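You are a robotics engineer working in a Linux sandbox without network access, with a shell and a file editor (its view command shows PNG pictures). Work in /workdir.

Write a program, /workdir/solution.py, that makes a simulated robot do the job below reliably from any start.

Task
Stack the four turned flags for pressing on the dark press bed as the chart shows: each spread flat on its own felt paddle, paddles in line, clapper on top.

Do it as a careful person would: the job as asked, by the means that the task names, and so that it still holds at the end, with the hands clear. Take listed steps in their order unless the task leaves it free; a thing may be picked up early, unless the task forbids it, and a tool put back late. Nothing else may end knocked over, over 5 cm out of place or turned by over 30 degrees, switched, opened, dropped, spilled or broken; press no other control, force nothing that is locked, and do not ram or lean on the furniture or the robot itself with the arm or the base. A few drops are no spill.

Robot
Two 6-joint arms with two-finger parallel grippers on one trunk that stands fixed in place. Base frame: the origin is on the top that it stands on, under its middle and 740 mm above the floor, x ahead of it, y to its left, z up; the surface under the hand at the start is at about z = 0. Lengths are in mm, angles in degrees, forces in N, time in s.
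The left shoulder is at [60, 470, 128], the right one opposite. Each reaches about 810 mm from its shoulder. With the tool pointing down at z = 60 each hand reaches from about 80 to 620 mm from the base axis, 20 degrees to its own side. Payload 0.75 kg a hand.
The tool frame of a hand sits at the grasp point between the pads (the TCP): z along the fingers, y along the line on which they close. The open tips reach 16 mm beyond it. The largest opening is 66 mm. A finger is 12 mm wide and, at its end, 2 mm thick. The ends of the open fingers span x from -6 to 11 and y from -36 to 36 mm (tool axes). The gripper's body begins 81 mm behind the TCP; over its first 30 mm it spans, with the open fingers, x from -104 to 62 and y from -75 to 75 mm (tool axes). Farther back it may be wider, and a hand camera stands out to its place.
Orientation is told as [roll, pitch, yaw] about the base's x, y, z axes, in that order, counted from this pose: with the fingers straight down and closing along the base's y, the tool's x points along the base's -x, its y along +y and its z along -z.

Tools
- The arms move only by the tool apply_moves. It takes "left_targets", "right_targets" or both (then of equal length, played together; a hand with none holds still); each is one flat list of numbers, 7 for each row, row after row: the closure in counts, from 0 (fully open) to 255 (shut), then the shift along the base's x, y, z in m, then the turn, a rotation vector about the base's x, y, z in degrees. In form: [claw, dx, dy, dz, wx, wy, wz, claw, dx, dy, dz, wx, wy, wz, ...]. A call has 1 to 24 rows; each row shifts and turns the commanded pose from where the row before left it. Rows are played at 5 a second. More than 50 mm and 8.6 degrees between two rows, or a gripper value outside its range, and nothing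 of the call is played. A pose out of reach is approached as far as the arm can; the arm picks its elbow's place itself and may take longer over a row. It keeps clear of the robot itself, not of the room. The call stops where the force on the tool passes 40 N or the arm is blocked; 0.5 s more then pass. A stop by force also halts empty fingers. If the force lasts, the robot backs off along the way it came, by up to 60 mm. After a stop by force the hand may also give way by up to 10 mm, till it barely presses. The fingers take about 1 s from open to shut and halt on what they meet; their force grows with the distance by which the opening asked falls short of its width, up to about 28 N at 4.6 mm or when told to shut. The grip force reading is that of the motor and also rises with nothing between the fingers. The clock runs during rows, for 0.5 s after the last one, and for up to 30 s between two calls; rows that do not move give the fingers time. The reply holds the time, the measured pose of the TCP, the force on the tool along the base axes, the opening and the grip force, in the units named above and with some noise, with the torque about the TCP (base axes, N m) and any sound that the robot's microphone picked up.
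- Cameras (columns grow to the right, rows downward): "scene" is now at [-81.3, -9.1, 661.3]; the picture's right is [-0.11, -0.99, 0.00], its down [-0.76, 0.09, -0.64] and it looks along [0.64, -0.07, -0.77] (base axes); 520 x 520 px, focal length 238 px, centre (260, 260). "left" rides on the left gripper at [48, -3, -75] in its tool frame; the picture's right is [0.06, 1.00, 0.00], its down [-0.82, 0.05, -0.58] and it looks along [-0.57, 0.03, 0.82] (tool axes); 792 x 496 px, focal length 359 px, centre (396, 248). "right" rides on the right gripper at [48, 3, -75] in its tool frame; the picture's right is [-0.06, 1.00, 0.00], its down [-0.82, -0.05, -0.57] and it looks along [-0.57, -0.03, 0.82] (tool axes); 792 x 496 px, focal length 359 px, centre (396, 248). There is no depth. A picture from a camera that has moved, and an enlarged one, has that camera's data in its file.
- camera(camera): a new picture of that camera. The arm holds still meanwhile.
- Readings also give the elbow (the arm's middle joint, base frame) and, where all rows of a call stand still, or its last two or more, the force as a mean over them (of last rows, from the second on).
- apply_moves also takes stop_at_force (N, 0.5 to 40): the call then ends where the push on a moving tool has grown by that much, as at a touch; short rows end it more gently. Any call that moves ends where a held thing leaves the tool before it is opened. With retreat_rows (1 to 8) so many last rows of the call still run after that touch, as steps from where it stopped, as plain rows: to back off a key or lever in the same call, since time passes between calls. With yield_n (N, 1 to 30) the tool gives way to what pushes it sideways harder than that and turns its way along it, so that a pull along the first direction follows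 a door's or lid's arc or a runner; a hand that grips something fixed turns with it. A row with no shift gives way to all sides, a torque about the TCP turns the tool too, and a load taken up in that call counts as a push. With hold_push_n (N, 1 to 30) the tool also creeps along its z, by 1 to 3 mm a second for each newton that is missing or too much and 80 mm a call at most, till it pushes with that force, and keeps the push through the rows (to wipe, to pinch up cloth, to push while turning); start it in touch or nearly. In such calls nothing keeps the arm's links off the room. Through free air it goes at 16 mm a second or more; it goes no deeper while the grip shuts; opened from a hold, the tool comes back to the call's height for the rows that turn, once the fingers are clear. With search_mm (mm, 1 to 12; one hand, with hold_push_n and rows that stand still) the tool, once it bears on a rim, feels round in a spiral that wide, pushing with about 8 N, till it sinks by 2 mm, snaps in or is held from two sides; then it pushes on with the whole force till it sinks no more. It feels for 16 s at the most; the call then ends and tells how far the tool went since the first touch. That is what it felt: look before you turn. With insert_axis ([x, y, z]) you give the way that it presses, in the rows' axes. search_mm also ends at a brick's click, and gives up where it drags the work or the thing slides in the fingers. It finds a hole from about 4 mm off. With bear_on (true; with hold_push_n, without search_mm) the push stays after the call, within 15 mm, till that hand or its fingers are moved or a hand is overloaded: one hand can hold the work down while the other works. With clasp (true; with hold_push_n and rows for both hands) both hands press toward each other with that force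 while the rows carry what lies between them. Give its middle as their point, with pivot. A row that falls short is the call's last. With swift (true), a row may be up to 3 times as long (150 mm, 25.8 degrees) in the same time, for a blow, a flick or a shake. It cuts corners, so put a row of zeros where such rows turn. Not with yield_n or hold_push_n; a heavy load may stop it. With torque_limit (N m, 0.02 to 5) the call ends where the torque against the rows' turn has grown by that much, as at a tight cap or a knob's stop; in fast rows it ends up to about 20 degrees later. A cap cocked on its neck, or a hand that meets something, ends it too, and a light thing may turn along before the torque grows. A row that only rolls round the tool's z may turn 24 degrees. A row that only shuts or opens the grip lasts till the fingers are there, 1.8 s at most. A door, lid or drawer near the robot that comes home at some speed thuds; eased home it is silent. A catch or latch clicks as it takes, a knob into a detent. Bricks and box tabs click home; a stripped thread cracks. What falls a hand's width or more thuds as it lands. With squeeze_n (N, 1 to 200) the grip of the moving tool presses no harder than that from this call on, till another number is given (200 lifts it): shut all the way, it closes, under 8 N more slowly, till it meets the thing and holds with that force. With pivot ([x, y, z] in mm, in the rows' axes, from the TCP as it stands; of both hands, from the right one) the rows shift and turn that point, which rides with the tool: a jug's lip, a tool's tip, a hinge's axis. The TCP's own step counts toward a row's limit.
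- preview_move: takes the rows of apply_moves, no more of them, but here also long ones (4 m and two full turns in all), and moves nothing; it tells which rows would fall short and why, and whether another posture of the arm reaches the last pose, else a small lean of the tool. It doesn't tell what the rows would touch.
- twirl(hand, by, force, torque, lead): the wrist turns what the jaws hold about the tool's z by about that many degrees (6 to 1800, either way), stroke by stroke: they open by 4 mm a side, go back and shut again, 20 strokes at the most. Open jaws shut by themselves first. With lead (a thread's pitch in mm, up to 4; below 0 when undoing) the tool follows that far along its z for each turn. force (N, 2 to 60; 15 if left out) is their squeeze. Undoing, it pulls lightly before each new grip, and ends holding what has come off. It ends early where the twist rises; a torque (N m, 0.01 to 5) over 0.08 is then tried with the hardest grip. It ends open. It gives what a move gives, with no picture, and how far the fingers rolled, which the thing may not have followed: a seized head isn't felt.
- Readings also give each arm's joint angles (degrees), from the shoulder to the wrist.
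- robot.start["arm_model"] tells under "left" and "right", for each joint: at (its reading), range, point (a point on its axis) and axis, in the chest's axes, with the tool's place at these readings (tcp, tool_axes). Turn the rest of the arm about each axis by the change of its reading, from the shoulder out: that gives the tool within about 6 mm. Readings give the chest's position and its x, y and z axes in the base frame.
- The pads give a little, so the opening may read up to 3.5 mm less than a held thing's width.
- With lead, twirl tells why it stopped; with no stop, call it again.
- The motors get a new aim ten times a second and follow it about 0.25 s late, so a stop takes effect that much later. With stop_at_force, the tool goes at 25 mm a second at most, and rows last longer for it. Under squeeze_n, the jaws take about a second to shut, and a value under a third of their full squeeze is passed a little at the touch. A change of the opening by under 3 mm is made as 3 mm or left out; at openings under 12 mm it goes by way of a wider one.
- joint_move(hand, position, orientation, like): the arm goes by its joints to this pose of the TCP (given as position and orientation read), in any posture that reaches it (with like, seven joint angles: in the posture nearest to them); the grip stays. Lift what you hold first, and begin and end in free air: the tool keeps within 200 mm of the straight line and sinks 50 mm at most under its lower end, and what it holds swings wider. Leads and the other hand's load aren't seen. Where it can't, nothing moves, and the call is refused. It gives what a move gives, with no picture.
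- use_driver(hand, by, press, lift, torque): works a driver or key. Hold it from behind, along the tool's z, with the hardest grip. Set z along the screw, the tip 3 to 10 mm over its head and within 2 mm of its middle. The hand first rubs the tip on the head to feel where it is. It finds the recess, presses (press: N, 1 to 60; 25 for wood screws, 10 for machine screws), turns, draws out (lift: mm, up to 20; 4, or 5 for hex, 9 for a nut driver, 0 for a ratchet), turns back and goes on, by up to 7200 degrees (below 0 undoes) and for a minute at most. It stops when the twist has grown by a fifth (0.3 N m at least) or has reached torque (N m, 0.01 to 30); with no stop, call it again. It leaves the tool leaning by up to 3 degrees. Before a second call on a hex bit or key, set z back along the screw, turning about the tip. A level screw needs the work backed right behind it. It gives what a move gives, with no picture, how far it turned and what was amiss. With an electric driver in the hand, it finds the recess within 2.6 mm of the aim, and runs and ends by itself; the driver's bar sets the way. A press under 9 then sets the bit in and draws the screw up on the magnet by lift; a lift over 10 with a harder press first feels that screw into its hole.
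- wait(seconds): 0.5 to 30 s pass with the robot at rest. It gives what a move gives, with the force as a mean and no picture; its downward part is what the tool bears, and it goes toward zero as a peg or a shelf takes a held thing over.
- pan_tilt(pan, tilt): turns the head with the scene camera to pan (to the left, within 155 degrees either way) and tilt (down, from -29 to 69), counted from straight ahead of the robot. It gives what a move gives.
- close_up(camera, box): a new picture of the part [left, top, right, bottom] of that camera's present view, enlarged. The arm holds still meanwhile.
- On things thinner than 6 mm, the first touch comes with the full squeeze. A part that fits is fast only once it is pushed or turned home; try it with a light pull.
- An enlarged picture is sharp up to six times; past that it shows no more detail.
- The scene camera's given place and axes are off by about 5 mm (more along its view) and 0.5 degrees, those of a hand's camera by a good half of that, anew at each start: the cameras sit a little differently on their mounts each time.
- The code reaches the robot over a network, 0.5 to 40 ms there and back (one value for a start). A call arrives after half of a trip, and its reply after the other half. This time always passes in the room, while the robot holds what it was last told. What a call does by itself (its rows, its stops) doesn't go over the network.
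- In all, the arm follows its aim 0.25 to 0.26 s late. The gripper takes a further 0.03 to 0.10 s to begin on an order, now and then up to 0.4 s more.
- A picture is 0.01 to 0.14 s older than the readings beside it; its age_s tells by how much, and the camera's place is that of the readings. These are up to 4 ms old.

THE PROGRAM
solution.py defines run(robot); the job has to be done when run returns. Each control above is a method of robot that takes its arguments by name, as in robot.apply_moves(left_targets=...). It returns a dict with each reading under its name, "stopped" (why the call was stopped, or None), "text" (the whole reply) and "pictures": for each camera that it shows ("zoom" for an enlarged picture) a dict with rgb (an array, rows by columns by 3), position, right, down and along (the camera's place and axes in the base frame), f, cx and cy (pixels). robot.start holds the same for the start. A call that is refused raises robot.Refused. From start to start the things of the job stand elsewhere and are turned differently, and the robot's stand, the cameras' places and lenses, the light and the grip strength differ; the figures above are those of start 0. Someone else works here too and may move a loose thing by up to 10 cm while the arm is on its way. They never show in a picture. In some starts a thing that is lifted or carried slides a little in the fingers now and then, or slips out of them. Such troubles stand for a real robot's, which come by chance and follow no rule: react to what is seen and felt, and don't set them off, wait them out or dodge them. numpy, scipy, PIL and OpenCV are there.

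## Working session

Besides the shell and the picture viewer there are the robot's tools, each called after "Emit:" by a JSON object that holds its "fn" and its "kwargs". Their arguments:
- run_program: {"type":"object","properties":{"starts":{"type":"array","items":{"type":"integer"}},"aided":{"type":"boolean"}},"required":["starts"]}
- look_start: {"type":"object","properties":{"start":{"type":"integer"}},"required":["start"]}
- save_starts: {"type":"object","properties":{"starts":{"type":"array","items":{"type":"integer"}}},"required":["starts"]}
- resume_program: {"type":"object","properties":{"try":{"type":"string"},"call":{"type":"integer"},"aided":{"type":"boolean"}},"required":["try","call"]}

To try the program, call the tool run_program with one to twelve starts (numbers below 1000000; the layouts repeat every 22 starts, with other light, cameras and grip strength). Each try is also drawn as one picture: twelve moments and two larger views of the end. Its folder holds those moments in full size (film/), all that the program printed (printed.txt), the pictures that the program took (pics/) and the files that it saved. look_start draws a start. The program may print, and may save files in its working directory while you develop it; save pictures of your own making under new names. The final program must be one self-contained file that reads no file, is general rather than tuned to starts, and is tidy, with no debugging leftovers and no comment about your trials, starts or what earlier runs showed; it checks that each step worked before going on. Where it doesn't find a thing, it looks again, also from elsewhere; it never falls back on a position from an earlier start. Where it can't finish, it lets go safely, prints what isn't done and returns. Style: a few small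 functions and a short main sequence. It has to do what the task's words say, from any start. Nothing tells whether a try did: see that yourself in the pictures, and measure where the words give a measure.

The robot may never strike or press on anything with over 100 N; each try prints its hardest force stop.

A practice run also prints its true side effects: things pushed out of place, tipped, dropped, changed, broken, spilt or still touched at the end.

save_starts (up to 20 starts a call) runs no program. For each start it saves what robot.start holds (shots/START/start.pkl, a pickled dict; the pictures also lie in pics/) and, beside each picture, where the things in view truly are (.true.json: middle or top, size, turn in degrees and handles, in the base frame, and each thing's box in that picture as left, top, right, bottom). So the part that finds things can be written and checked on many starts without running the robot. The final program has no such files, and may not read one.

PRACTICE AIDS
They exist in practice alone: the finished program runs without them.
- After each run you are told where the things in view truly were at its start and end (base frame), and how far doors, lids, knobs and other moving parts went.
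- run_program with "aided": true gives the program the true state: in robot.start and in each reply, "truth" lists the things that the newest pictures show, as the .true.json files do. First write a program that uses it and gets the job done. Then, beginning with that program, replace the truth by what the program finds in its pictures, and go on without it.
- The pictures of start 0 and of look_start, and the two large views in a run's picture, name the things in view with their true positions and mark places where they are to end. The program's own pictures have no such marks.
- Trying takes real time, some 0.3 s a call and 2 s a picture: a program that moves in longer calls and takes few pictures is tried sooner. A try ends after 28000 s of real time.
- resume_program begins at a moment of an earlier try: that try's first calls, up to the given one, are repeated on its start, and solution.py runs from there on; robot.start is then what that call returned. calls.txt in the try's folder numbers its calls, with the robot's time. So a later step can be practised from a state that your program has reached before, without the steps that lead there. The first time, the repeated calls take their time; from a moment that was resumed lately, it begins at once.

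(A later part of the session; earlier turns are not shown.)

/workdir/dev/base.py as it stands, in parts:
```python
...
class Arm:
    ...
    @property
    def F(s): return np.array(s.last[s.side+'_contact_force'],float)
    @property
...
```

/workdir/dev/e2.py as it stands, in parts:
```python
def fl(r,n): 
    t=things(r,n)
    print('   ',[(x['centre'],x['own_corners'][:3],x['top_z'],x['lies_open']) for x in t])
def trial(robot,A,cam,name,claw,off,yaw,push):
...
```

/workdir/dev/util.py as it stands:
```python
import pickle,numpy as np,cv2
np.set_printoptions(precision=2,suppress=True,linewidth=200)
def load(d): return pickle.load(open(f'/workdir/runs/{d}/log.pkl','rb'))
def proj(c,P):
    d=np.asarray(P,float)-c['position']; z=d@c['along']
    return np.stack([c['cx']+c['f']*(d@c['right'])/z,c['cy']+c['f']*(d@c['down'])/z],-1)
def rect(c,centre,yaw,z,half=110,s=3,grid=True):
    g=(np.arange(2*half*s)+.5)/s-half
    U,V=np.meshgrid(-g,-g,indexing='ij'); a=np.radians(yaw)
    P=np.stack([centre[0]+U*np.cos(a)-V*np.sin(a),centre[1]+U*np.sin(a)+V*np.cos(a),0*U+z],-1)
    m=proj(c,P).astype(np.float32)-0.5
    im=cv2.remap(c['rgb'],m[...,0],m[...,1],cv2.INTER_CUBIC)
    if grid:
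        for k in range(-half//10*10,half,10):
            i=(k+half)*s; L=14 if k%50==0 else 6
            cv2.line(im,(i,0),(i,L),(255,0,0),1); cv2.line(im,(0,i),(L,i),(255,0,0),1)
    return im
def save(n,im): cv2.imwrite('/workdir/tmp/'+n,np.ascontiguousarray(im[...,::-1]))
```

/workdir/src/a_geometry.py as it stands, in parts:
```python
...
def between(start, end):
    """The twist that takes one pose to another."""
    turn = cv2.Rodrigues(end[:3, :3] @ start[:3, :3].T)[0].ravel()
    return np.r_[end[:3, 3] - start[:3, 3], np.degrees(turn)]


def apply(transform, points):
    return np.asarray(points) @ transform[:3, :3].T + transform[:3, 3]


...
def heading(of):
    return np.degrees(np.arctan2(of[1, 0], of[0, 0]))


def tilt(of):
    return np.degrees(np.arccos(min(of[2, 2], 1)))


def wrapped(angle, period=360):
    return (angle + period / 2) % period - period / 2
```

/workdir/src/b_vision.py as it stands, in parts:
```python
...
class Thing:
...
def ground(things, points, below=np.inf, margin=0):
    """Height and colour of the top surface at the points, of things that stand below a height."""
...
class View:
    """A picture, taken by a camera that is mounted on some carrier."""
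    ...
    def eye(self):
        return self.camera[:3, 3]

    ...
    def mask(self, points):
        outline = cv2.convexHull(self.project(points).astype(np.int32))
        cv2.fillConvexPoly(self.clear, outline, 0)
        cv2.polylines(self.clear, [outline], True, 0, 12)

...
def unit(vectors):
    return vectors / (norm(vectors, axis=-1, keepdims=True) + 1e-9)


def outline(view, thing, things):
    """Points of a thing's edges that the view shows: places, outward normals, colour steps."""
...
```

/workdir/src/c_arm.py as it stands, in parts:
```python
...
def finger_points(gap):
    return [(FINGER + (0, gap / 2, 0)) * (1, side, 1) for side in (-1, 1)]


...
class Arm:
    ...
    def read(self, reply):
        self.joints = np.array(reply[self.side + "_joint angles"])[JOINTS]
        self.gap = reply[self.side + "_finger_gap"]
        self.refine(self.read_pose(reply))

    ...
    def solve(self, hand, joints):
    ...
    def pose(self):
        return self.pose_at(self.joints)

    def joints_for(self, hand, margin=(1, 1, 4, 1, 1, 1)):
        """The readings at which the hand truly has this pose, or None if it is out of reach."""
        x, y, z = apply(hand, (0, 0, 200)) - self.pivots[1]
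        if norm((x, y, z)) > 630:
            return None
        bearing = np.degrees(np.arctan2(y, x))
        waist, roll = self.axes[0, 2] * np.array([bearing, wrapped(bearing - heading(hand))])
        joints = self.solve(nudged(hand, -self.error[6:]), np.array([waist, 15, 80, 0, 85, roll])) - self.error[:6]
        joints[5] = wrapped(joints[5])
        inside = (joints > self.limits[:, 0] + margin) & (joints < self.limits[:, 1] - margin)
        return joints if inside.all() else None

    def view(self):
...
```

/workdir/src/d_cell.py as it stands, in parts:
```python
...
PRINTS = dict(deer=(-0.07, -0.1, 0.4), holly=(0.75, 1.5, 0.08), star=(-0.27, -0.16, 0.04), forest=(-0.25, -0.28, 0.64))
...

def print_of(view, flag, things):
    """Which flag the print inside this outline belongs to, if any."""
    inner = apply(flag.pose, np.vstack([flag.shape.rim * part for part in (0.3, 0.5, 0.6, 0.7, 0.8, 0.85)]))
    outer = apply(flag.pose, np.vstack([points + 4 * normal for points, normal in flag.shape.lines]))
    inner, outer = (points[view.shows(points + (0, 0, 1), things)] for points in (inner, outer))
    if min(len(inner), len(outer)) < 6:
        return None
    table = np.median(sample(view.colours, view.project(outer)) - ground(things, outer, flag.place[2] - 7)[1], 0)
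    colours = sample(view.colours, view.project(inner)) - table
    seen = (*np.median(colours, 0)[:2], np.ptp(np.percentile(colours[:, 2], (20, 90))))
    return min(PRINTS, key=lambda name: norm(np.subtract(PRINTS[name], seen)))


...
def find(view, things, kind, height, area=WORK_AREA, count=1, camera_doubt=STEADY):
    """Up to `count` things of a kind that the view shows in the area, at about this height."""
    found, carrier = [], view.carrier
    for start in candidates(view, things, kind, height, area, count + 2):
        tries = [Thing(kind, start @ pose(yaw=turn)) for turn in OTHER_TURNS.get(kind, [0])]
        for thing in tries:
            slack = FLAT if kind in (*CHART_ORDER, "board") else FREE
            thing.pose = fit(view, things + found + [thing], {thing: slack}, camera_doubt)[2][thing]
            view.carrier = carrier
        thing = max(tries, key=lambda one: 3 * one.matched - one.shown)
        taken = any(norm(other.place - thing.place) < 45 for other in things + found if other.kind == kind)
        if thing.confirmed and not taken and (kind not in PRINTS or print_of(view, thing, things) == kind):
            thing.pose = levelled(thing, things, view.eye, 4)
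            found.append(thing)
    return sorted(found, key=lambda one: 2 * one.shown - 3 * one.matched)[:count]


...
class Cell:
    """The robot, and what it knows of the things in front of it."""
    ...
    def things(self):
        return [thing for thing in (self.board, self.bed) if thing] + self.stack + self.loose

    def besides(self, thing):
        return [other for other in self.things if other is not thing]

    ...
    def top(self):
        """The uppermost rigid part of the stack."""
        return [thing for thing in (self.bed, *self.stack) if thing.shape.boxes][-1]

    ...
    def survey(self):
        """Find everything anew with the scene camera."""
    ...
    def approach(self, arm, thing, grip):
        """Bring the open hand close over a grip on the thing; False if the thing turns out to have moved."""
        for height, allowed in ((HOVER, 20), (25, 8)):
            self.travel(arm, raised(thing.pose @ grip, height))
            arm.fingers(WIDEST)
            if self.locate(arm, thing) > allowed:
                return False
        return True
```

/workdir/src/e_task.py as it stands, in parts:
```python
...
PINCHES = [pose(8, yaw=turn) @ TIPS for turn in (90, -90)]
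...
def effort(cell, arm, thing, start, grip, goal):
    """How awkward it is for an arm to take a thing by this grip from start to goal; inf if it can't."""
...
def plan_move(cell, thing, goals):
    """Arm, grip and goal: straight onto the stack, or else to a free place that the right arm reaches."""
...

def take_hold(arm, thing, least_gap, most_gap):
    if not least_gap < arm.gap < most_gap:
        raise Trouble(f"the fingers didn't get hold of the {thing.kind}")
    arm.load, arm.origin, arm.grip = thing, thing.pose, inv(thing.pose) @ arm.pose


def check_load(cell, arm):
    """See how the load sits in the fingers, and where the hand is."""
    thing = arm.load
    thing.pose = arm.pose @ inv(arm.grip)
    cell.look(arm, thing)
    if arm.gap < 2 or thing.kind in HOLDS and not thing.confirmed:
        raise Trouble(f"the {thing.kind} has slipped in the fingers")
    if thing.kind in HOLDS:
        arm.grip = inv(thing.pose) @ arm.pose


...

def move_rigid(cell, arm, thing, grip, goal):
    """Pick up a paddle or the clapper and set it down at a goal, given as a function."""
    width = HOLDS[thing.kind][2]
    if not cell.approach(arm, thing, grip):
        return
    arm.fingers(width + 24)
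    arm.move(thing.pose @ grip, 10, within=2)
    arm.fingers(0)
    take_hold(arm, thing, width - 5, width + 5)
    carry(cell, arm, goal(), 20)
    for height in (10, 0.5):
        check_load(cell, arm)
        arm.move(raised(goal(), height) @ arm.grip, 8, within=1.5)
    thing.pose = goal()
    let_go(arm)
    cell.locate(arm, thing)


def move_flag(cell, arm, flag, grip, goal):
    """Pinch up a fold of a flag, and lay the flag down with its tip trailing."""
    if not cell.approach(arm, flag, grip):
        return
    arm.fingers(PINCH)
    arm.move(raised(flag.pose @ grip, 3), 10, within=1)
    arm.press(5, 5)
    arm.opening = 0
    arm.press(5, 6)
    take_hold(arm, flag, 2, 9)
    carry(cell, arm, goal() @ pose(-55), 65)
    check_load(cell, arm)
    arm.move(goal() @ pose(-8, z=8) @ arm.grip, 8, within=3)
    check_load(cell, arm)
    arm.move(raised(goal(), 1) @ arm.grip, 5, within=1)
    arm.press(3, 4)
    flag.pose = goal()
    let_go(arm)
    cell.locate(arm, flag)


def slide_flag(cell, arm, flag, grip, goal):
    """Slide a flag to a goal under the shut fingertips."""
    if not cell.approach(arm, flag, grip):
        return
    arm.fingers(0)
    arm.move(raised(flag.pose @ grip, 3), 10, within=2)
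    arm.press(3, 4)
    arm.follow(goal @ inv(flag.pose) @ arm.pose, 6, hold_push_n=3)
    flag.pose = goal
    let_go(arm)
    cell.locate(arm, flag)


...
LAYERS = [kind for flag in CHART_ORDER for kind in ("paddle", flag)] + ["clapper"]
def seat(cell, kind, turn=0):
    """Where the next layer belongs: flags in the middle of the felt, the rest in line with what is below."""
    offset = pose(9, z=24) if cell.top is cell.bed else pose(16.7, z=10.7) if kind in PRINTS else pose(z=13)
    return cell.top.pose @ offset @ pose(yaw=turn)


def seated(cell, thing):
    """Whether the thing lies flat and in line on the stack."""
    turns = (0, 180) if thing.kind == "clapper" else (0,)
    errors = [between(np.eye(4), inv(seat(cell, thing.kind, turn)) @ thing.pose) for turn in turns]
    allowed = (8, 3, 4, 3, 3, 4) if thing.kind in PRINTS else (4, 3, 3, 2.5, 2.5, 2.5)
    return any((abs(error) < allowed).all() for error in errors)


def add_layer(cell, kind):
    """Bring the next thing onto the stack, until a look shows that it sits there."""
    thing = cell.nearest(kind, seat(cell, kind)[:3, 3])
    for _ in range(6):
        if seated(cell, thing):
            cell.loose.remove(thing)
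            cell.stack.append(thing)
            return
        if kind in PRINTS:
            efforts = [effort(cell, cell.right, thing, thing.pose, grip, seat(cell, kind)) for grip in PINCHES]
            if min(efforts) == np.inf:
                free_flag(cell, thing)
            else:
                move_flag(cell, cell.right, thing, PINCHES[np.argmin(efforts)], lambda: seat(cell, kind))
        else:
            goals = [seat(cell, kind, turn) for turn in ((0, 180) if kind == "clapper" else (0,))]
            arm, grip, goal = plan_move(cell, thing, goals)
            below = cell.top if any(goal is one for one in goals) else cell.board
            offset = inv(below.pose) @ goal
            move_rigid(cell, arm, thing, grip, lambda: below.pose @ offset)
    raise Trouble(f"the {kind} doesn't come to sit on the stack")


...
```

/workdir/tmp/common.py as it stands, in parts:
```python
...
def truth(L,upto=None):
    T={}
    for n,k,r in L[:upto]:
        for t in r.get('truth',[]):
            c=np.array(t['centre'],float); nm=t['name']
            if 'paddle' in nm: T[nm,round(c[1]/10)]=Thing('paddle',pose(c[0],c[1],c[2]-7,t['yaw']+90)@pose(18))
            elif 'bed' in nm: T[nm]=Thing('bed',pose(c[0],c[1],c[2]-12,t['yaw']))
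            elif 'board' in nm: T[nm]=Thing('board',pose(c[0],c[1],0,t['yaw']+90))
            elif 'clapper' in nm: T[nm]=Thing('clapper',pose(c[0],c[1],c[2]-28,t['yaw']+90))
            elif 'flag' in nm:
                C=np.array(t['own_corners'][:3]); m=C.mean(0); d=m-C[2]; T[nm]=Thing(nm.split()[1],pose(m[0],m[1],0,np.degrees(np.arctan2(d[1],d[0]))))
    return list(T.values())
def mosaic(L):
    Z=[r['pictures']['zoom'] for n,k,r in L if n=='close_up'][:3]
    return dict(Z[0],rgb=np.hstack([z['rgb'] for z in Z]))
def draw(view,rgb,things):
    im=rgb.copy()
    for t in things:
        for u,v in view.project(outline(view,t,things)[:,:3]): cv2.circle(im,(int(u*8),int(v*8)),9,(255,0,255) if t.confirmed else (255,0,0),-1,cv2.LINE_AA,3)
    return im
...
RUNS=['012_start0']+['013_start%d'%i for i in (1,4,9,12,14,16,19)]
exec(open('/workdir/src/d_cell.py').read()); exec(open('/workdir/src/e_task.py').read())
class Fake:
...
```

```bash
cd /workdir && python3 - <<'E'
s=open('src/d_cell.py').read()
s=s.replace('''def print_of(view, flag, things):
    """Which flag the print inside this outline belongs to, if any."""''','''def has_print(view, flag, things):
    """Whether the view shows this flag's own print inside its outline."""''')
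s=s.replace("""< 6:
        return None
    table""","""< 6:
        return False
    table""")
s=s.replace("    return min(PRINTS, key=lambda name: norm(np.subtract(PRINTS[name], seen)))\n","""    unlike = {name: norm(np.subtract(expected, seen)) for name, expected in PRINTS.items()}
    return min(unlike, key=unlike.get) == flag.kind and unlike[flag.kind] < 0.25 + norm(PRINTS[flag.kind][:2]) / 3 * (flag.kind == "holly")
""")
s=s.replace("""        if thing.confirmed and not taken and (kind not in PRINTS or print_of(view, thing, things) == kind):""",
"""        real = has_print(view, thing, things) if kind in PRINTS else ground(things, thing.place)[0] < height + 8
        if thing.matched >= max(20, 0.65 * thing.shown) and real and not taken:""")
s=s.replace("key=lambda one: 2 * one.shown - 3 * one.matched","key=lambda one: one.shown - 2 * one.matched")
s=s.replace(""" < 0.25 + norm(PRINTS[flag.kind][:2]) / 3 * (flag.kind == "holly")""",""" < (0.8 if flag.kind == "holly" else 0.25)""")
open('src/d_cell.py','w').write(s)
E
python3 tmp/v3.py 2>&1 | cut -c1-150 | grep -v '^   [rl] ' | grep -v paddle
cat > dev/hook.py <<'E'


import pickle
np.set_printoptions(precision=1,suppress=True,linewidth=200)
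SYM=dict(bed=90,clapper=180,board=180)
def true_things(r):
    T=[]
    for t in r.get('truth',[]):
        c=np.array(t['centre'],float); nm=t['name']
        if 'paddle' in nm: o=Thing('paddle',pose(c[0],c[1],c[2]-7,t['yaw']+90)@pose(18))
        elif 'bed' in nm: o=Thing('bed',pose(c[0],c[1],c[2]-12,t['yaw']))
        elif 'board' in nm: o=Thing('board',pose(c[0],c[1],0,t['yaw']+90))
        elif 'clapper' in nm: o=Thing('clapper',pose(c[0],c[1],c[2]-28,t['yaw']+90))
        elif 'flag' in nm:
            C=np.array(t['own_corners'][:3]); m=C.mean(0); d=m-C[2]; o=Thing(nm.split()[1],pose(m[0],m[1],m[2]-1,np.degrees(np.arctan2(d[1],d[0]))))
        else: continue
        o.raw=t; T.append(o)
    return T
class Log:
    def __init__(s,robot): s.r=robot; s.start=robot.start; s.Refused=robot.Refused; s.log=[('start',{},robot.start)]; s.last=robot.start; s.f=open('dev.txt','w'); s.T=true_things(robot.start); s.looks=[]
    def __getattr__(s,n):
        def f(**k):
            r=getattr(s.r,n)(**k); s.log.append((n,k,r)); s.last=r if 'time_s' in r else s.last
            if r.get('pictures'): s.T=true_things(r)
            if r.get('stopped') or r.get('sound'): s.say('!!',r.get('stopped'),r.get('sound'))
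            return r
        return f
    def say(s,*a): print(len(s.log)-1,'t%.0f'%s.last['time_s'],*a,file=s.f,flush=True)
    def save(s): pickle.dump(s.log,open('log.pkl','wb')); pickle.dump(s.looks,open('looks.pkl','wb'))
def brief(p): return '(%.0f %.0f %.0f|%.0f t%.1f)'%(*p[:3,3],heading(p),tilt(p))
def versus(rb,t):
    O=[o for o in rb.T if o.kind==t.kind]
    if not O: return ''
    o=min(O,key=lambda o:norm(o.place-t.place)); e=t.place-o.place
    return 'err[%.0f %.0f %.0f|%.0f] T%s %s'%(*e,wrapped(heading(t.pose)-heading(o.pose),SYM.get(t.kind,360)),o.raw.get('tilt',''),o.raw.get('lies_open',''))
def wrap(owner,name,after=None,before=None):
    old=owner[name] if isinstance(owner,dict) else getattr(owner,name)
    def new(*a,**k):
        c=before(*a,**k) if before else None
        try: r=old(*a,**k)
        except Trouble as e: LOG.say('  xx',name,e); raise
        if after: after(c,r,*a,**k)
        return r
    owner.__setitem__(name,new) if isinstance(owner,dict) else setattr(owner,name,new)
def keep(c,arm,view,target):
    LOG.looks.append(dict(call=len(LOG.log)-1,side=arm.side,carrier=view.carrier,mount=view.mount,gap=arm.gap,target=c.things.index(target) if target in c.things else None,things=[(t.kind,t.pose,t.matched,t.shown) for t in c.things]))
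def looked(p,v,c,arm,target=None):
    keep(c,arm,v,target); O=c.besides(target)
    LOG.say('  look',arm.side[0],between(p,arm.pose),'%d/%d'%(sum(t.matched for t in O),sum(t.shown for t in O)),*([target.kind,'%d/%d'%(target.matched,target.shown),brief(target.pose),versus(LOG,target)] if target else []))
wrap(Cell,'look',looked,lambda c,arm,target=None:arm.pose)
wrap(Cell,'survey',lambda p,r,c:LOG.say('survey stack',len(c.stack),*[t.kind[:3]+brief(t.pose) for t in c.things]))
wrap(Arm,'move',lambda n,r,a,h,*x,**k:LOG.say('    move',a.side[0],brief(h),'n%d'%(len(LOG.log)-n),between(a.pose,h),'F',np.array(LOG.last[a.side+'_contact_force']).round()),lambda *a,**k:len(LOG.log))
wrap(Arm,'press',lambda n,r,a,*x,**k:LOG.say('    press',brief(a.pose),'gap',a.gap,'F',LOG.last[a.side+'_contact_force']))
G=globals()
for nm in ('move_rigid','move_flag','slide_flag'):
    wrap(G,nm,None,lambda c,arm,t,g,goal,nm=nm:LOG.say(nm,arm.side,t.kind,brief(t.pose),'grip',brief(g),'to',brief(goal() if callable(goal) else goal)))
wrap(G,'take_hold',lambda p,r,arm,*a:LOG.say('  hold gap',arm.gap))
wrap(G,'check_load',lambda p,r,c,arm:LOG.say('  grip change',between(p,arm.grip),'gap',arm.gap),lambda c,arm:arm.grip)
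wrap(G,'add_layer',lambda p,r,c,kind:LOG.say('DONE',kind,len(c.stack)))
wrap(G,'seated',lambda p,r,c,t:LOG.say('  seated',r,between(np.eye(4),inv(seat(c,t.kind))@t.pose)) if norm(t.place-c.top.place)<80 else 0)
_run=run
def run(robot):
    global LOG
    LOG=Log(robot)
    try: _run(LOG)
    except BaseException:
        import traceback; LOG.say(traceback.format_exc()); print('CRASH')
    finally: LOG.save()
E
cat > build.sh <<'E'
#!/bin/sh
cd /workdir; cat src/a_geometry.py src/b_vision.py src/c_arm.py src/d_cell.py src/e_task.py "$@" > solution.py; python3 -m py_compile solution.py
E
chmod +x build.sh; ./build.sh dev/hook.py; python3 -m pyflakes solution.py 2>&1 | head
cat > tmp/plan.py <<'E'
exec(open('/workdir/tmp/common.py').read())
for run_ in RUNS:
    L=load(run_); rb=Fake(L); cell=Cell(rb); cell.survey(); print(run_)
    for kind in LAYERS:
        K=[t for t in cell.loose if t.kind==kind]
        if not K: print('  no',kind); continue
        t=min(K,key=lambda t:norm(t.place-cell.bed.place)); t0=time.time(); s=''
        if kind in PRINTS: s=[effort(cell,cell.right,t,t.pose,g,seat(cell,kind)) for g in PINCHES]; s=np.array(s); t.pose=seat(cell,kind)
        else:
            for i in range(3):
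                goals=[seat(cell,kind,u) for u in ((0,180) if kind=='clapper' else (0,))]
                try: a,g,goal=plan_move(cell,t,goals)
                except Trouble as e: s+=str(e); break
                s+=' %s[%.0f,%.0f]>(%.0f,%.0f|%.0f)'%(a.side[0],heading(g),tilt(g),*goal[:2,3],heading(goal)); t.pose=goal
                if seated(cell,t): break
        cell.loose.remove(t); cell.stack.append(t); print('  ',kind[:3],s,'%.1fs'%(time.time()-t0),end=';')
    print()
E
python3 tmp/plan.py
```

```text
012_start0 5.1s [-9.2  3.6  0.   0.1  0. ] 10
    bed [ 2.9 -0.2 -1.7 -0.4  1.9] 166 172
013_start1 5.4s [-1.2  3.1  0.  -0.3  0. ] 10
013_start4 5.1s [-7.2  0.4 -0.   0.3  0. ] 10
013_start9 4.5s [ 3.8 -1.2  0.  -0.   0. ] 11
    deer [-3.7  0.3 -0.  -0.1  0. ] 65 68
    star [-2.3 -0.6  0.   0.2  0. ] 66 68
    forest [-2.1  0.8 -0.  -0.9  0. ] 57 68
013_start12 4.7s [-3.4  7.4  0.   0.7  0. ] 11
013_start14 4.3s [-0.8 -5.2 -0.  -0.1  0. ] 11
013_start16 4.8s [ 2.7 -4.1 -0.   0.1  0. ] 10
    holly [ 2.6 -1.  -0.  -0.1  0. ] 61 66
    forest [ 2.1 -2.4 -0.  -0.6  0. ] 52 68
013_start19 4.4s [ 0.9  0.6 -0.  -0.2  0. ] 11
    holly [ 2.2 -0.9 -0.   0.   0. ] 47 59
    star [  10.3    5.3   -0.  -110.2    0. ] 29 29
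python3.13: No module named pyflakes
012_start0
   pad  r[0,0]>(322,-318|22) 0.0s;   dee [7. 7.] 0.0s;   pad  r[0,12]>(322,-318|22) 0.1s;   hol [inf inf] 0.0s;   pad  l[0,0]>(282,0|0) r[0,0]>(322,-319|22) 0.1s;  no star
   pad  l[0,12]>(282,0|0) r[0,0]>(322,-319|22) 0.2s;   for [8. 8.] 0.0s;   cla  r[0,0]>(322,-320|22) 0.1s;
013_start1
   pad  r[180,0]>(350,-259|-22) 0.1s;   dee [7. 7.] 0.0s;   pad  l[0,0]>(282,0|0) r[0,0]>(350,-259|-22) 0.1s;   hol [inf inf] 0.0s;   pad  l[0,0]>(282,0|0) r[0,0]>(350,-259|-22) 0.2s;  no star
   pad  l[0,12]>(282,0|0) r[0,0]>(350,-259|-22) 0.1s;   for [9. 9.] 0.0s;   cla  l[0,0]>(240,0|0) r[0,0]>(350,-259|-22) 0.3s;
013_start4
   pad  r[0,0]>(396,-291|17) 0.1s;   dee [8. 8.] 0.0s;   pad  r[0,0]>(396,-291|17) 0.0s;   hol [7. 7.] 0.0s;   pad  l[0,0]>(282,20|0) r[0,0]>(396,-291|17) 0.1s;  no star
   pad  l[0,12]>(282,20|0) r[0,0]>(396,-291|17) 0.2s;   for [10. 10.] 0.0s;   cla  r[0,0]>(396,-291|17) 0.1s;
013_start9
   pad  r[0,0]>(332,-222|11) 0.0s;   dee [10. 10.] 0.0s;   pad  r[0,24]>(332,-222|11) 0.1s;   hol [7. 7.] 0.0s;   pad  l[0,0]>(282,0|0) r[0,0]>(332,-222|11) 0.1s;   sta [7. 7.] 0.0s;   pad  l[0,0]>(282,0|0) r[0,0]>(332,-222|11) 0.2s;   for [11. 11.] 0.0s;   cla  r[0,35]>(332,-222|11) 0.2s;
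013_start12
   pad  r[0,0]>(321,-232|2) 0.0s;   dee [10. 10.] 0.0s;   pad  r[0,0]>(321,-232|2) 0.0s;   hol [7. 7.] 0.0s;   pad  l[0,0]>(282,0|0) r[0,0]>(321,-232|2) 0.1s;   sta [6. 6.] 0.0s;   pad  l[0,0]>(282,0|0) r[0,0]>(321,-232|2) 0.1s;   for [11. 11.] 0.0s;   cla  l[0,0]>(240,0|0) r[0,0]>(321,-232|2) 0.3s;
013_start14
   pad  r[0,0]>(319,-232|19) 0.0s;   dee [10. 10.] 0.0s;   pad  r[0,12]>(319,-232|19) 0.0s;   hol [7. 7.] 0.0s;   pad  l[0,0]>(282,-20|0) r[0,0]>(319,-232|19) 0.1s;   sta [7. 7.] 0.0s;   pad  l[0,12]>(282,-20|0) r[0,0]>(319,-232|19) 0.1s;   for [11. 11.] 0.0s;   cla  l[180,0]>(240,0|0) r[0,0]>(319,-232|19) 0.3s;
013_start16
   pad  r[0,0]>(384,-298|13) 0.0s;   dee [8. 8.] 0.0s;   pad  r[0,12]>(384,-298|13) 0.1s;   hol [inf inf] 0.0s;   pad  l[0,0]>(282,0|0) r[0,0]>(384,-298|13) 0.1s;  no star
   pad  l[0,0]>(282,0|0) r[0,0]>(384,-298|13) 0.1s;   for [10. 10.] 0.0s;   cla  r[180,0]>(384,-298|13) 0.1s;
013_start19
   pad  r[0,0]>(347,-224|30) 0.0s;   dee [9. 9.] 0.0s;   pad  l[0,0]>(282,0|0) r[0,0]>(347,-224|30) 0.1s;   hol [inf inf] 0.0s;   pad  l[0,0]>(282,0|0) r[0,0]>(347,-224|30) 0.1s;   sta [inf inf] 0.0s;   pad  l[0,24]>(282,0|0) r[0,0]>(347,-224|30) 0.2s;   for [10. 10.] 0.0s;   cla  r[0,35]>(347,-224|30) 0.2s;
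```

Emit:
{"fn": "run_program", "kwargs": {"starts": [9], "aided": true}}

```text
start 9: the program ran to its end; ended at 157 s after 113 calls; force stops 3, the hardest at 62 N; side effects: none; picture: runs/014_start9/film.png
truly, at the start (base frame, mm): felt paddle middle [288.0, -34.0, 19.0], turned -90.0 degrees; felt paddle middle [287.0, 96.0, 19.0], turned -90.0 degrees; felt paddle middle [286.0, 226.0, 19.0], turned -90.0 degrees; felt paddle middle [277.0, 405.0, 19.0], turned -150.0 degrees; turned deer flag middle [394.0, -505.0, 1.0], its own corners [[420.0, -543.0, 1.0], [420.0, -467.0, 1.0], [320.0, -505.0, 1.0], [320.0, -505.0, 1.0]], 100% lying open; turned holly flag middle [267.0, -396.0, 1.0], its own corners [[291.0, -435.0, 1.0], [294.0, -360.0, 1.0], [193.0, -393.0, 0.0], [193.0, -393.0, 0.0]], 100% lying open; turned star flag middle [395.0, -394.0, 1.0], its own corners [[422.0, -432.0, 1.0], [420.0, -356.0, 1.0], [322.0, -394.0, 0.0], [322.0, -394.0, 0.0]], 100% lying open; turned forest flag middle [259.0, -521.0, 1.0], its own corners [[272.0, -565.0, 1.0], [295.0, -493.0, 1.0], [189.0, -500.0, 0.0], [189.0, -500.0, 0.0]], 100% lying open; wooden clapper middle [452.0, 32.0, 40.0], turned 0.0 degrees; dark press bed middle [321.0, -222.0, 24.0], turned 11.0 degrees
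truly, at the end (base frame, mm): felt paddle middle [323.0, -36.0, 33.0], turned -90.0 degrees; felt paddle middle [287.0, 96.0, 19.0], turned -90.0 degrees; felt paddle middle [286.0, 226.0, 19.0], turned -90.0 degrees; felt paddle middle [277.0, 405.0, 19.0], turned -150.0 degrees; turned deer flag middle [394.0, -505.0, 1.0], its own corners [[420.0, -543.0, 1.0], [420.0, -467.0, 1.0], [320.0, -505.0, 1.0], [320.0, -505.0, 1.0]], 100% lying open; turned holly flag middle [267.0, -396.0, 1.0], its own corners [[291.0, -435.0, 1.0], [294.0, -360.0, 1.0], [193.0, -393.0, 0.0], [193.0, -393.0, 0.0]], 100% lying open; turned star flag middle [395.0, -394.0, 1.0], its own corners [[422.0, -432.0, 1.0], [420.0, -356.0, 1.0], [322.0, -394.0, 0.0], [322.0, -394.0, 0.0]], 100% lying open; turned forest flag middle [259.0, -521.0, 1.0], its own corners [[272.0, -565.0, 1.0], [295.0, -493.0, 1.0], [189.0, -500.0, 0.0], [189.0, -500.0, 0.0]], 100% lying open; wooden clapper middle [452.0, 32.0, 40.0], turned 0.0 degrees; dark press bed middle [321.0, -222.0, 24.0], turned 11.0 degrees
Looking again: the right arm was stopped: stopped in row 3 (right hand): the force on the tool passed its limit at 40 N (the readings are from after the stop); the commanded pose is now the measured one
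While putting back: the right arm was stopped: stopped in row 3 (right hand): the force on the tool passed its limit at 52 N (the readings are from after the stop); the commanded pose is now the measured one
Looking again: the paddle has slipped in the fingers
Looking again: the right arm was stopped: stopped in row 3 (right hand): the force on the tool passed its limit at 62 N (the readings are from after the stop); the commanded pose is now the measured one
While putting back: the right arm fell short of [259. -36.  11.]
Looking again: the right arm fell short of [263. -33.  91.]
Looking again: no hand can take the paddle
Looking again: no hand can take the paddle
Looking again: no hand can take the paddle
Looking again: no hand can take the paddle
Looking again: no hand can take the paddle
Looking again: no hand can take the paddle
Looking again: no hand can take the paddle
Looking again: no hand can take the paddle
Looking again: no hand can take the paddle
Looking again: no hand can take the paddle
Not stacked: paddle, deer, paddle, holly, paddle, star, paddle, forest, clapper
```

```bash
cd /workdir && head -50 runs/014_start9/dev.txt | cut -c1-200
```

```text
1 t1     move l (396 471 265|-0 t0.5) n1 [-1.3  0.1 -4.1  0.   1.2  0. ] F [-8.  0. -5.]
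2 t3     move l (300 450 300|0 t0.0) n1 [ 0.5  0.1 -2.2  0.   0.9  0. ] F [ 6. -0.  4.]
3 t4     move r (300 -450 300|0 t0.0) n1 [ 3.8 -0.  -8.1  0.1  1.3 -0.1] F [6. 1. 5.]
8 t5 survey stack 0 boa(350 60 0|-0 t0.0) bed(323 -223 12|11 t0.0) pad(310 95 12|-0 t0.0) pad(310 -36 12|0 t0.0) pad(293 390 12|-60 t0.0) pad(311 225 12|-0 t0.0) cla(457 29 12|90 t0.0) dee(386 -506 -0
8 t5 move_rigid right paddle (310 -36 12|0 t0.0) grip (-82 0 18|0 t0.0) to (331 -222 36|11 t0.0)
9 t14     move r (228 -36 105|0 t0.0) n1 [-2.3  0.6  2.4  0.  -0.2  0. ] F [ -3. -11.  -2.]
10 t14   look r [-2.5 -0.8  4.5  1.8  3.1 -3.5] 321/341 paddle 154/180 (310 -35 11|0 t0.3) err[4 -1 -1|0] T0 
11 t15     move r (228 -35 55|0 t0.0) n1 [ 1.2 -1.1 -1.3 -0.2 -0.1  0.2] F [1. 1. 3.]
12 t15   look r [-0.4 -0.3 -0.3  0.   0.  -0.1] 165/209 paddle 144/166 (310 -36 12|-0 t0.4) err[4 -2 -0|-0] T0 
14 t17     move r (228 -36 30|-0 t0.0) n1 [ 0.3 -1.5  0.2 -0.   0.1 -0. ] F [-0.  2.  9.]
15 t18   hold gap 29.1
16 t19     move r (228 -34 80|-0 t0.2) n1 [-1.5  1.1  8.8  0.9 -0.3 -0.5] F [-0. -1. -6.]
17 t19   look r [ 0.2 -0.3 -0.6 -0.1 -0.  -0. ] 110/131 paddle 28/38 (311 -36 55|0 t5.0) err[4 -1 2|0] T1 
17 t19   grip change [ 0.6 -1.9 -0.8  3.8  1.7  0.1] gap 29.1
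18 t22     move r (252 -237 79|11 t4.4) n1 [-1.2  0.4 -3.3 -0.6 -0.   0.2] F [ 5.  6. -0.]
19 t22   look r [-3.2 -0.2 -0.2  0.1  0.3  0.1] 93/135 paddle 35/38 (323 -223 70|12 t6.2) err[-4 -1 7|1] T5 
19 t22   grip change [ 5.9  2.3 -9.4 -4.2 -3.5 -1.5] gap 29.1
21 t24     move r (259 -234 54|9 t1.9) n2 [-0.1  0.5 -0.6 -0.2  0.2 -0.1] F [-4. -6. -0.]
22 t24   look r [-0.3 -0.3 -0.  -0.   0.1 -0.1] 71/103 paddle 33/39 (327 -222 52|12 t3.5) err[-11 -2 13|3] T2 
22 t24   grip change [ 6.1  0.3 -7.5 -3.  -1.7 -0.7] gap 29.1
23 t26 !! stopped in row 3 (right hand): the force on the tool passed its limit at 40 N (the readings are from after the stop); the commanded pose is now the measured one None
23 t26   xx move the right arm was stopped: stopped in row 3 (right hand): the force on the tool passed its limit at 40 N (the readings are from after the stop); the commanded pose is now the measured
23 t26   xx move_rigid the right arm was stopped: stopped in row 3 (right hand): the force on the tool passed its limit at 40 N (the readings are from after the stop); the commanded pose is now the me
23 t26   xx add_layer the right arm was stopped: stopped in row 3 (right hand): the force on the tool passed its limit at 40 N (the readings are from after the stop); the commanded pose is now the mea
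24 t27     move r (264 -229 92|10 t5.2) n1 [ 3.7  2.7  0.9 -0.1 -0.5  0.2] F [-0.  1. -6.]
25 t29     move r (240 -34 93|-2 t4.7) n1 [ 0.5  1.9 -0.   0.1 -0.1  0.1] F [ -4. -11.  -1.]
28 t35 !! stopped in row 3 (right hand): the force on the tool passed its limit at 52 N (the readings are from after the stop); the commanded pose is now the measured one None
28 t35   xx move the right arm was stopped: stopped in row 3 (right hand): the force on the tool passed its limit at 52 N (the readings are from after the stop); the commanded pose is now the measured
30 t37     move r (242 -32 91|-2 t4.7) n1 [-0.7 -1.9 -1.3 -0.1  0.2  0. ] F [ 0. -0. -5.]
32 t39     move r (242 -30 110|-2 t4.8) n1 [-1.2 -3.  -3.1 -0.1  0.1 -0.1] F [ 0.  1. -5.]
33 t43     move r (300 -450 300|0 t0.0) n1 [-0.3  1.9 -9.7 -0.7  0.9  0.2] F [-5.  0. -7.]
36 t43 survey stack 0 boa(350 60 0|-0 t0.0) bed(323 -226 12|11 t0.0) pad(309 95 12|0 t0.0) pad(326 -33 12|-2 t0.0) pad(293 390 12|-60 t0.0) pad(310 225 12|0 t0.0) cla(457 30 12|91 t0.0) dee(386 -506 -
36 t43 move_rigid right paddle (326 -33 12|-2 t0.0) grip (-82 0 18|0 t0.0) to (332 -224 36|11 t0.0)
37 t50     move r (244 -31 105|-2 t0.0) n1 [-1.4  1.4  0.8 -0.1 -0.   0.2] F [ -4. -10.  -1.]
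38 t50   look r [ 2.  -1.6  0.4  0.1 -0.2  0.3] 229/245 paddle 155/175 (327 -35 12|-1 t0.3) err[5 -3 -0|-0] T0 
39 t52     move r (244 -33 55|-1 t0.0) n1 [-0.9  1.4 -1.4  0.   0.1  0. ] F [1. 2. 3.]
40 t52   look r [-0.1 -0.2  0.3  0.   0.   0. ] 128/143 paddle 142/162 (327 -35 12|-1 t0.4) err[5 -4 -0|-0] T0 
42 t54     move r (245 -33 30|-1 t0.0) n1 [-0.7  0.2 -1.6  0.   0.  -0.2] F [1. 2. 4.]
43 t55   hold gap 29.1
44 t56     move r (245 -33 81|-1 t0.1) n1 [ 0.2  0.2  6.6  0.7 -0.2 -0.1] F [ 0. -0. -6.]
45 t56   look r [-0.1 -0.6 -0.5 -0.1  0.  -0. ] 55/73 paddle 39/40 (326 -35 57|-0 t0.5) err[4 -2 2|1] T1 
45 t56   grip change [ 0.4  0.4 -2.  -0.4  0.7 -0.8] gap 29.1
46 t59     move r (253 -238 79|10 t0.9) n1 [-1.5 -0.8 -3.5 -0.2  0.  -0.1] F [ 6.  7. -2.]
47 t59   look r [-2.1  0.7 -0.9 -0.   0.2 -0.1] 93/125 paddle 16/42 (334 -222 66|11 t0.2) err[4 -2 3|0] T1 
47 t59   xx check_load the paddle has slipped in the fingers
47 t59   xx move_rigid the paddle has slipped in the fingers
47 t59   xx add_layer the paddle has slipped in the fingers
48 t60     move r (252 -237 110|10 t0.8) n1 [-0.4  1.1 -0.1 -0.1  0.1 -0.2] F [ 1. -0. -7.]
49 t63     move r (246 -33 110|-2 t0.9) n1 [ 4.1  0.2 -0.  -0.1 -0.3  0. ] F [ -4. -11.  -3.]
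50 t66     move r (246 -33 30|-2 t0.9) n1 [ 0.2 -1.5 -1.1 -0.4  0.2  0.1] F [0. 0. 2.]
```

```bash
cd /workdir && cat > tmp/show.py <<'E'
# usage: show.py run cols scale call...
exec(open('/workdir/tmp/common.py').read())
import pickle
run_,cols,sc=sys.argv[1],int(sys.argv[2]),float(sys.argv[3]); L=load(run_); K={k['call']:k for k in pickle.load(open(f'/workdir/runs/{run_}/looks.pkl','rb'))}; ims=[]
for c in sys.argv[4:]:
    raw=c.endswith('r'); c=int(c.strip('r')); P=list(L[c][2]['pictures'].values())[0]; im=P['rgb'].copy()
    if c in K and not raw:
        k=K[c]; v=View(P,k['carrier'],k['mount'])
        for f in finger_points(k['gap']): v.mask(apply(k['carrier'],f))
        T=[Thing(a,b) for a,b,_,_ in k['things']]
        for t,(_,_,m,s) in zip(T,k['things']): t.matched,t.shown=m,s
        im=draw(v,im,T); cv2.drawContours(im,cv2.findContours(np.uint8(v.clear),cv2.RETR_LIST,cv2.CHAIN_APPROX_SIMPLE)[0],-1,(0,255,0),1)
    im=cv2.resize(im,(int(792*sc),int(496*sc)),interpolation=cv2.INTER_AREA); cv2.putText(im,str(c),(5,20),0,.7,(255,255,0),2); ims.append(im)
ims+=[ims[0]*0]*(-len(ims)%cols)
save('a.png',np.vstack([np.hstack(ims[i:i+cols]) for i in range(0,len(ims),cols)]))
E
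python3 tmp/show.py 014_start9 2 0.9 12 17 19 22
```

```text
(no output)
```

View /workdir/tmp/a.png

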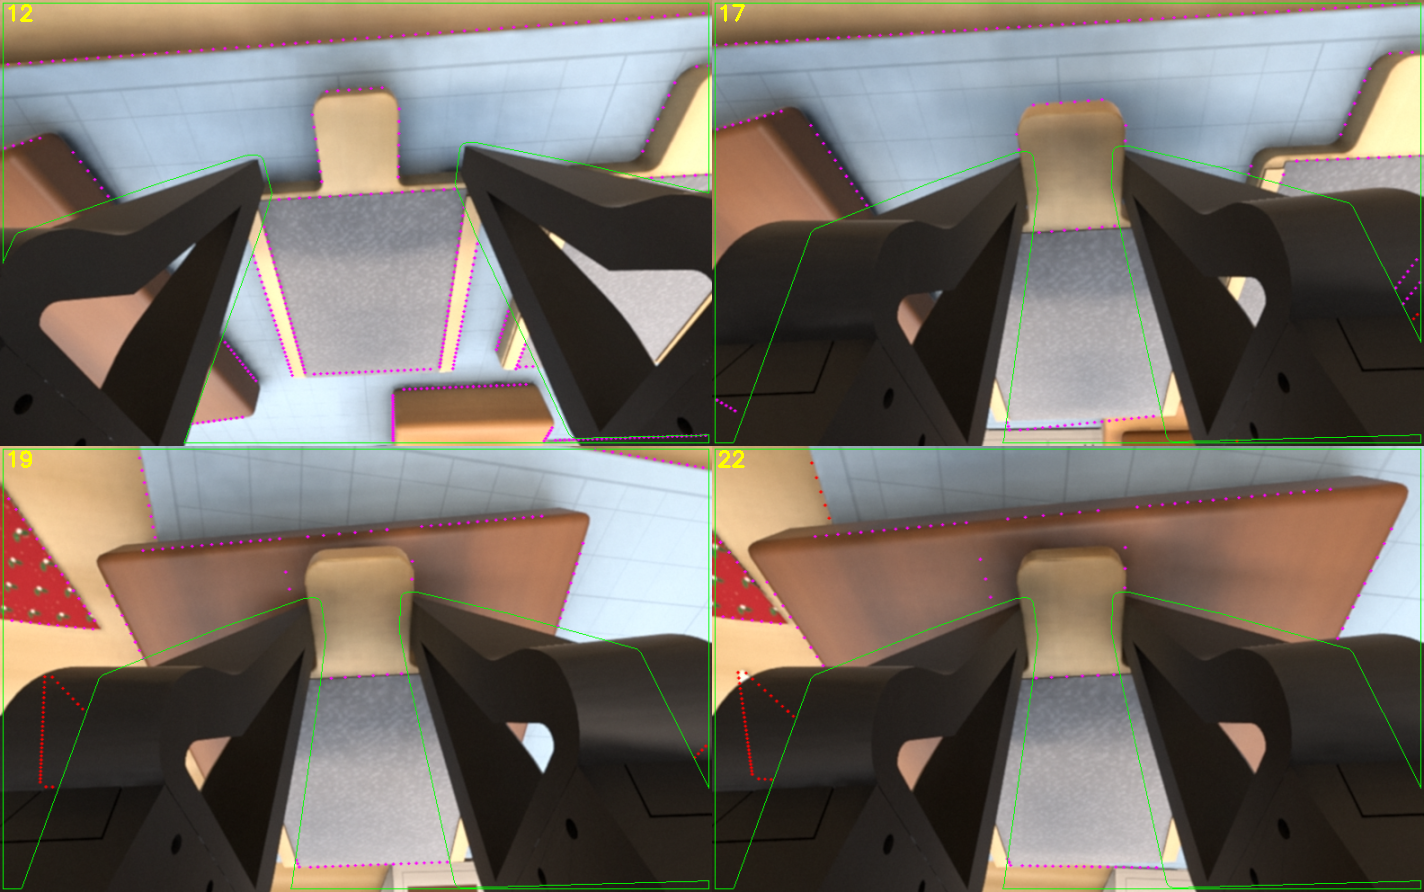

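```bash
cd /workdir && cat > tmp/z.py <<'E'
exec(open('/workdir/tmp/common.py').read())
L=load('014_start9'); ims=[]
for c in (10,19):
    im=L[c][2]['pictures']['right']['rgb']; im=np.uint8(255*(im/255.)**.5)[120:]
    im=cv2.resize(im,None,fx=1.5,fy=1.5,interpolation=cv2.INTER_CUBIC)
    ims.append(im)
save('a.png',np.vstack(ims))
E
python3 tmp/z.py
```

```text
(no output)
```

View /workdir/tmp/a.png

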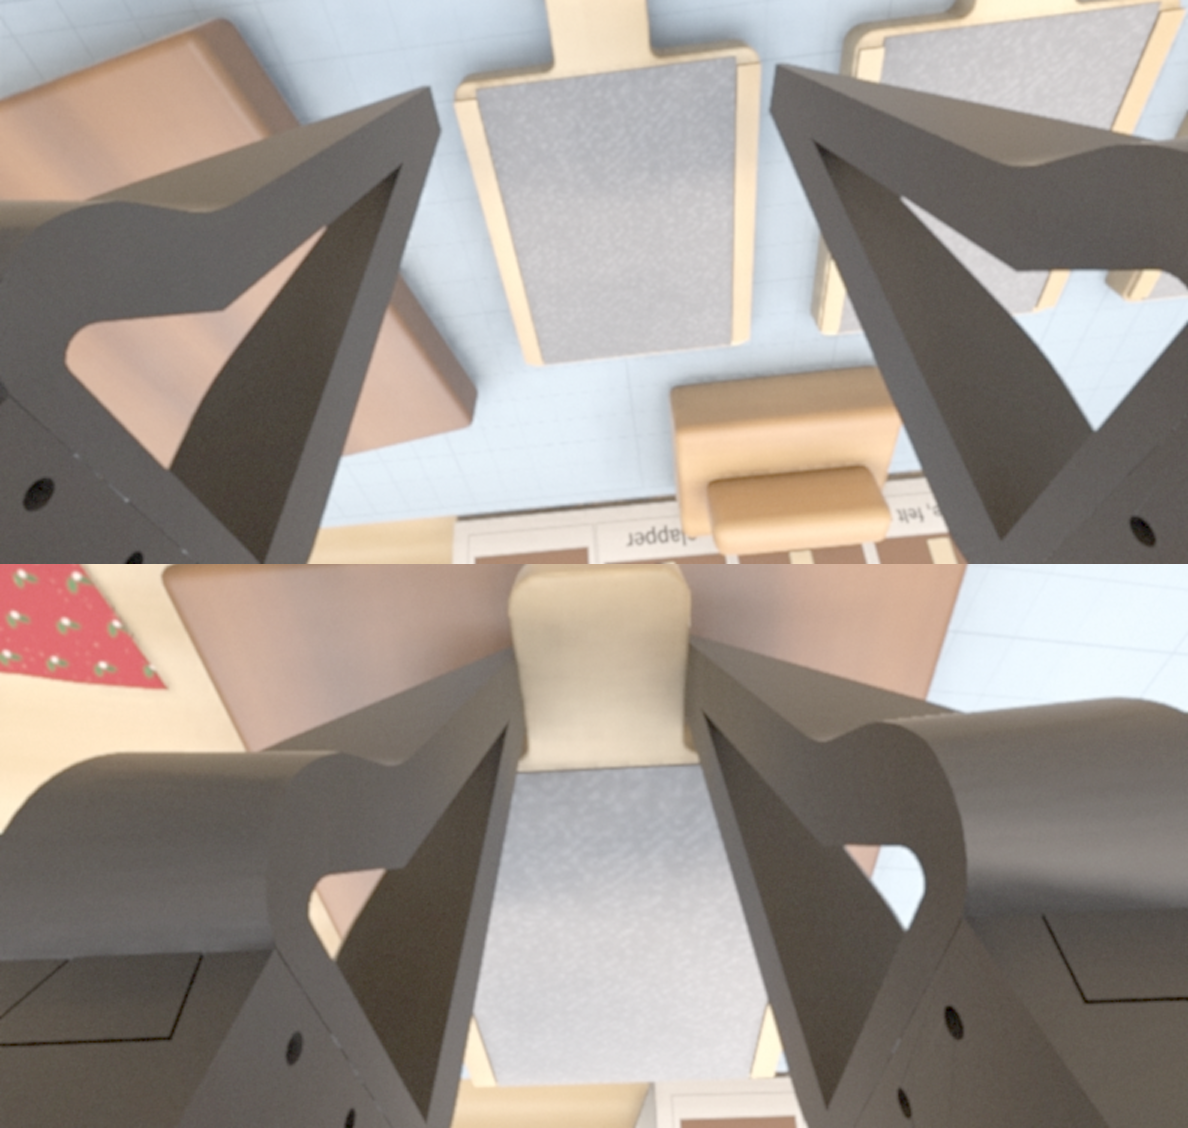

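```bash
cd /workdir && cat > tmp/z.py <<'E'
exec(open('/workdir/tmp/common.py').read())
import pickle
L=load('014_start9'); K={k['call']:k for k in pickle.load(open('runs/014_start9/looks.pkl','rb'))}
def ray(c,u,v):
    P=L[c][2]['pictures']['right']; M=K[c]['mount']; v=v-(564 if c==19 else 0)
    return M[:3,3],M[:3,:3]@[(u/1.5-P['cx'])/P['f'],(v/1.5+120-P['cy'])/P['f'],1]
def plane(c,u,v):
    o,d=ray(c,u,v); y=K[c]['gap']/2*np.sign(d[1]); return o+d*(y-o[1])/d[1]
print(K[10]['mount'][:3,3],K[10]['gap'],K[19]['gap'])
for nm,c,pts in [('tipnear',10,[(429,87),(778,65)]),('tipfar',10,[(440,131),(770,108)]),('notch',10,[(205,212),(1025,165)]),('crest',10,[(115,200),(1125,145)]),('far',10,[(308,563),(965,563)]),('farmid',10,[(385,310),(870,330)]),('screw',10,[(38,493),(1142,531)]),('far',19,[(453,1127),(803,1127)]),('notch',19,[(393,765),(820,741)]),('crest',19,[(340,754),(885,722)]),('nose',19,[(267,890),(966,860)])]:
    print(nm,[plane(c,*p) for p in pts])
# outer silhouette planes: intersect the plane through the eye and the edge, for both gaps
for a,b in [((10,(429,87),(90,200)),(19,(513,648),(260,750))),((10,(778,65),(1120,140)),(19,(690,638),(965,712)))]:
    N=[]
    for c,p,q in (a,b):
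        o,d1=ray(c,*p); _,d2=ray(c,*q); n=unit(np.cross(d1,d2)); s=np.sign(d2[1]); N.append((n,n@(o-[0,s*K[c]['gap']/2,0])))
    for z in(-16,0,20,35): print(z,np.linalg.solve([N[0][0][:2],N[1][0][:2]],[N[0][1]-N[0][0][2]*z,N[1][1]-N[1][0][2]*z]),end=' ')
    print()
E
python3 tmp/z.py
```

```text
[-47.1   0.8  79.3] 65.9 29.1
tipnear [array([ -6.5, -33. , -15.9]), array([ -6.6,  33. , -16.9])]
tipfar [array([  2.9, -33. , -15.8]), array([  2.9,  33. , -18. ])]
notch [array([-22.1, -33. ,  43.7]), array([-22.8,  33. ,  43.8])]
crest [array([-27.6, -33. ,  49.7]), array([-28.2,  33. ,  50.1])]
far [array([ 15.3, -33. ,  55.4]), array([13.9, 33. , 57.4])]
farmid [array([ 10. , -33. ,  25.2]), array([ 9.1, 33. , 32.9])]
screw [array([-17.1, -33. ,  63.9]), array([-8.3, 33. , 63.9])]
far [array([  5.2, -14.6,  59.6]), array([ 2.7, 14.6, 61.2])]
notch [array([-25.8, -14.6,  48.8]), array([-26.6,  14.6,  49.7])]
crest [array([-30.6, -14.6,  54.3]), array([-32.1,  14.6,  56.2])]
nose [array([-29.7, -14.6,  63.4]), array([-30.7,  14.5,  64.3])]
-16 [-4.8 -6.4] 0 [ -8.  -13.7] 20 [-12.1 -23. ] 35 [-15.2 -29.9] 
-16 [-7.2 -1.3] 0 [-8.8 11.5] 20 [-10.8  27.5] 35 [-12.3  39.4] 
```

```bash
cd /workdir && cat >> tmp/z.py <<'E'
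print('stereo')
def tri(p,q):
    A=np.zeros((3,3)); b=np.zeros(3)
    for c,uv in ((10,p),(19,q)):
        o,d=ray(c,*uv); d=unit(d); s=np.sign(d[1]); o=o-[0,s*K[c]['gap']/2,0]; M=np.eye(3)-np.outer(d,d); A+=M; b+=M@o
    return np.linalg.solve(A,b)
for nm,p,q in [('notch',(205,212),(393,765)),('notchR',(1025,165),(820,741)),('crest',(115,200),(340,754)),('crestR',(1125,145),(885,722)),('screw',(38,493),(294,1048)),('screwR',(1142,531),(953,1022)),('vee',(403,163),(508,722)),('veeR',(813,140),(703,709)),('corner',(263,560),(425,1122)),('cornerR',(1002,541),(828,1108))]: print(nm,tri(p,q))
for a,b in [((10,(440,131),(308,563)),(19,(518,772),(453,1127))),((10,(770,108),(965,563)),(19,(700,764),(803,1127)))]:
    N=[]
    for c,p,q in (a,b):
        o,d1=ray(c,*p); _,d2=ray(c,*q); n=unit(np.cross(d1,d2)); s=np.sign(d2[1]); N.append((n,n@(o-[0,s*K[c]['gap']/2,0])))
    for z in(-16,0,20,35,50): print(z,np.linalg.solve([N[0][0][:2],N[1][0][:2]],[N[0][1]-N[0][0][2]*z,N[1][1]-N[1][0][2]*z]),end=' ')
    print()
E
python3 tmp/z.py | sed -n '/stereo/,$p'
```

```text
stereo
notch [-18.   -5.5  37.9]
notchR [-18.6   5.4  37.9]
crest [-24.   -6.2  44.3]
crestR [-23.5   7.9  42.9]
screw [-10.3  -7.7  60.4]
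screwR [ 7.4 16.1 54.3]
vee [ 0.6 -2.4 -0.3]
veeR [-0.1  2.   0.1]
corner [19.  -7.3 53.7]
cornerR [19.3  7.8 53.5]
-16 [1.5 0.7] 0 [ 7.7 -1. ] 20 [15.4 -3.2] 35 [21.2 -4.8] 50 [26.9 -6.4] 
-16 [ 1.9 -0.6] 0 [7.6 1. ] 20 [14.6  3.1] 35 [19.9  4.6] 50 [25.2  6.2] 
```

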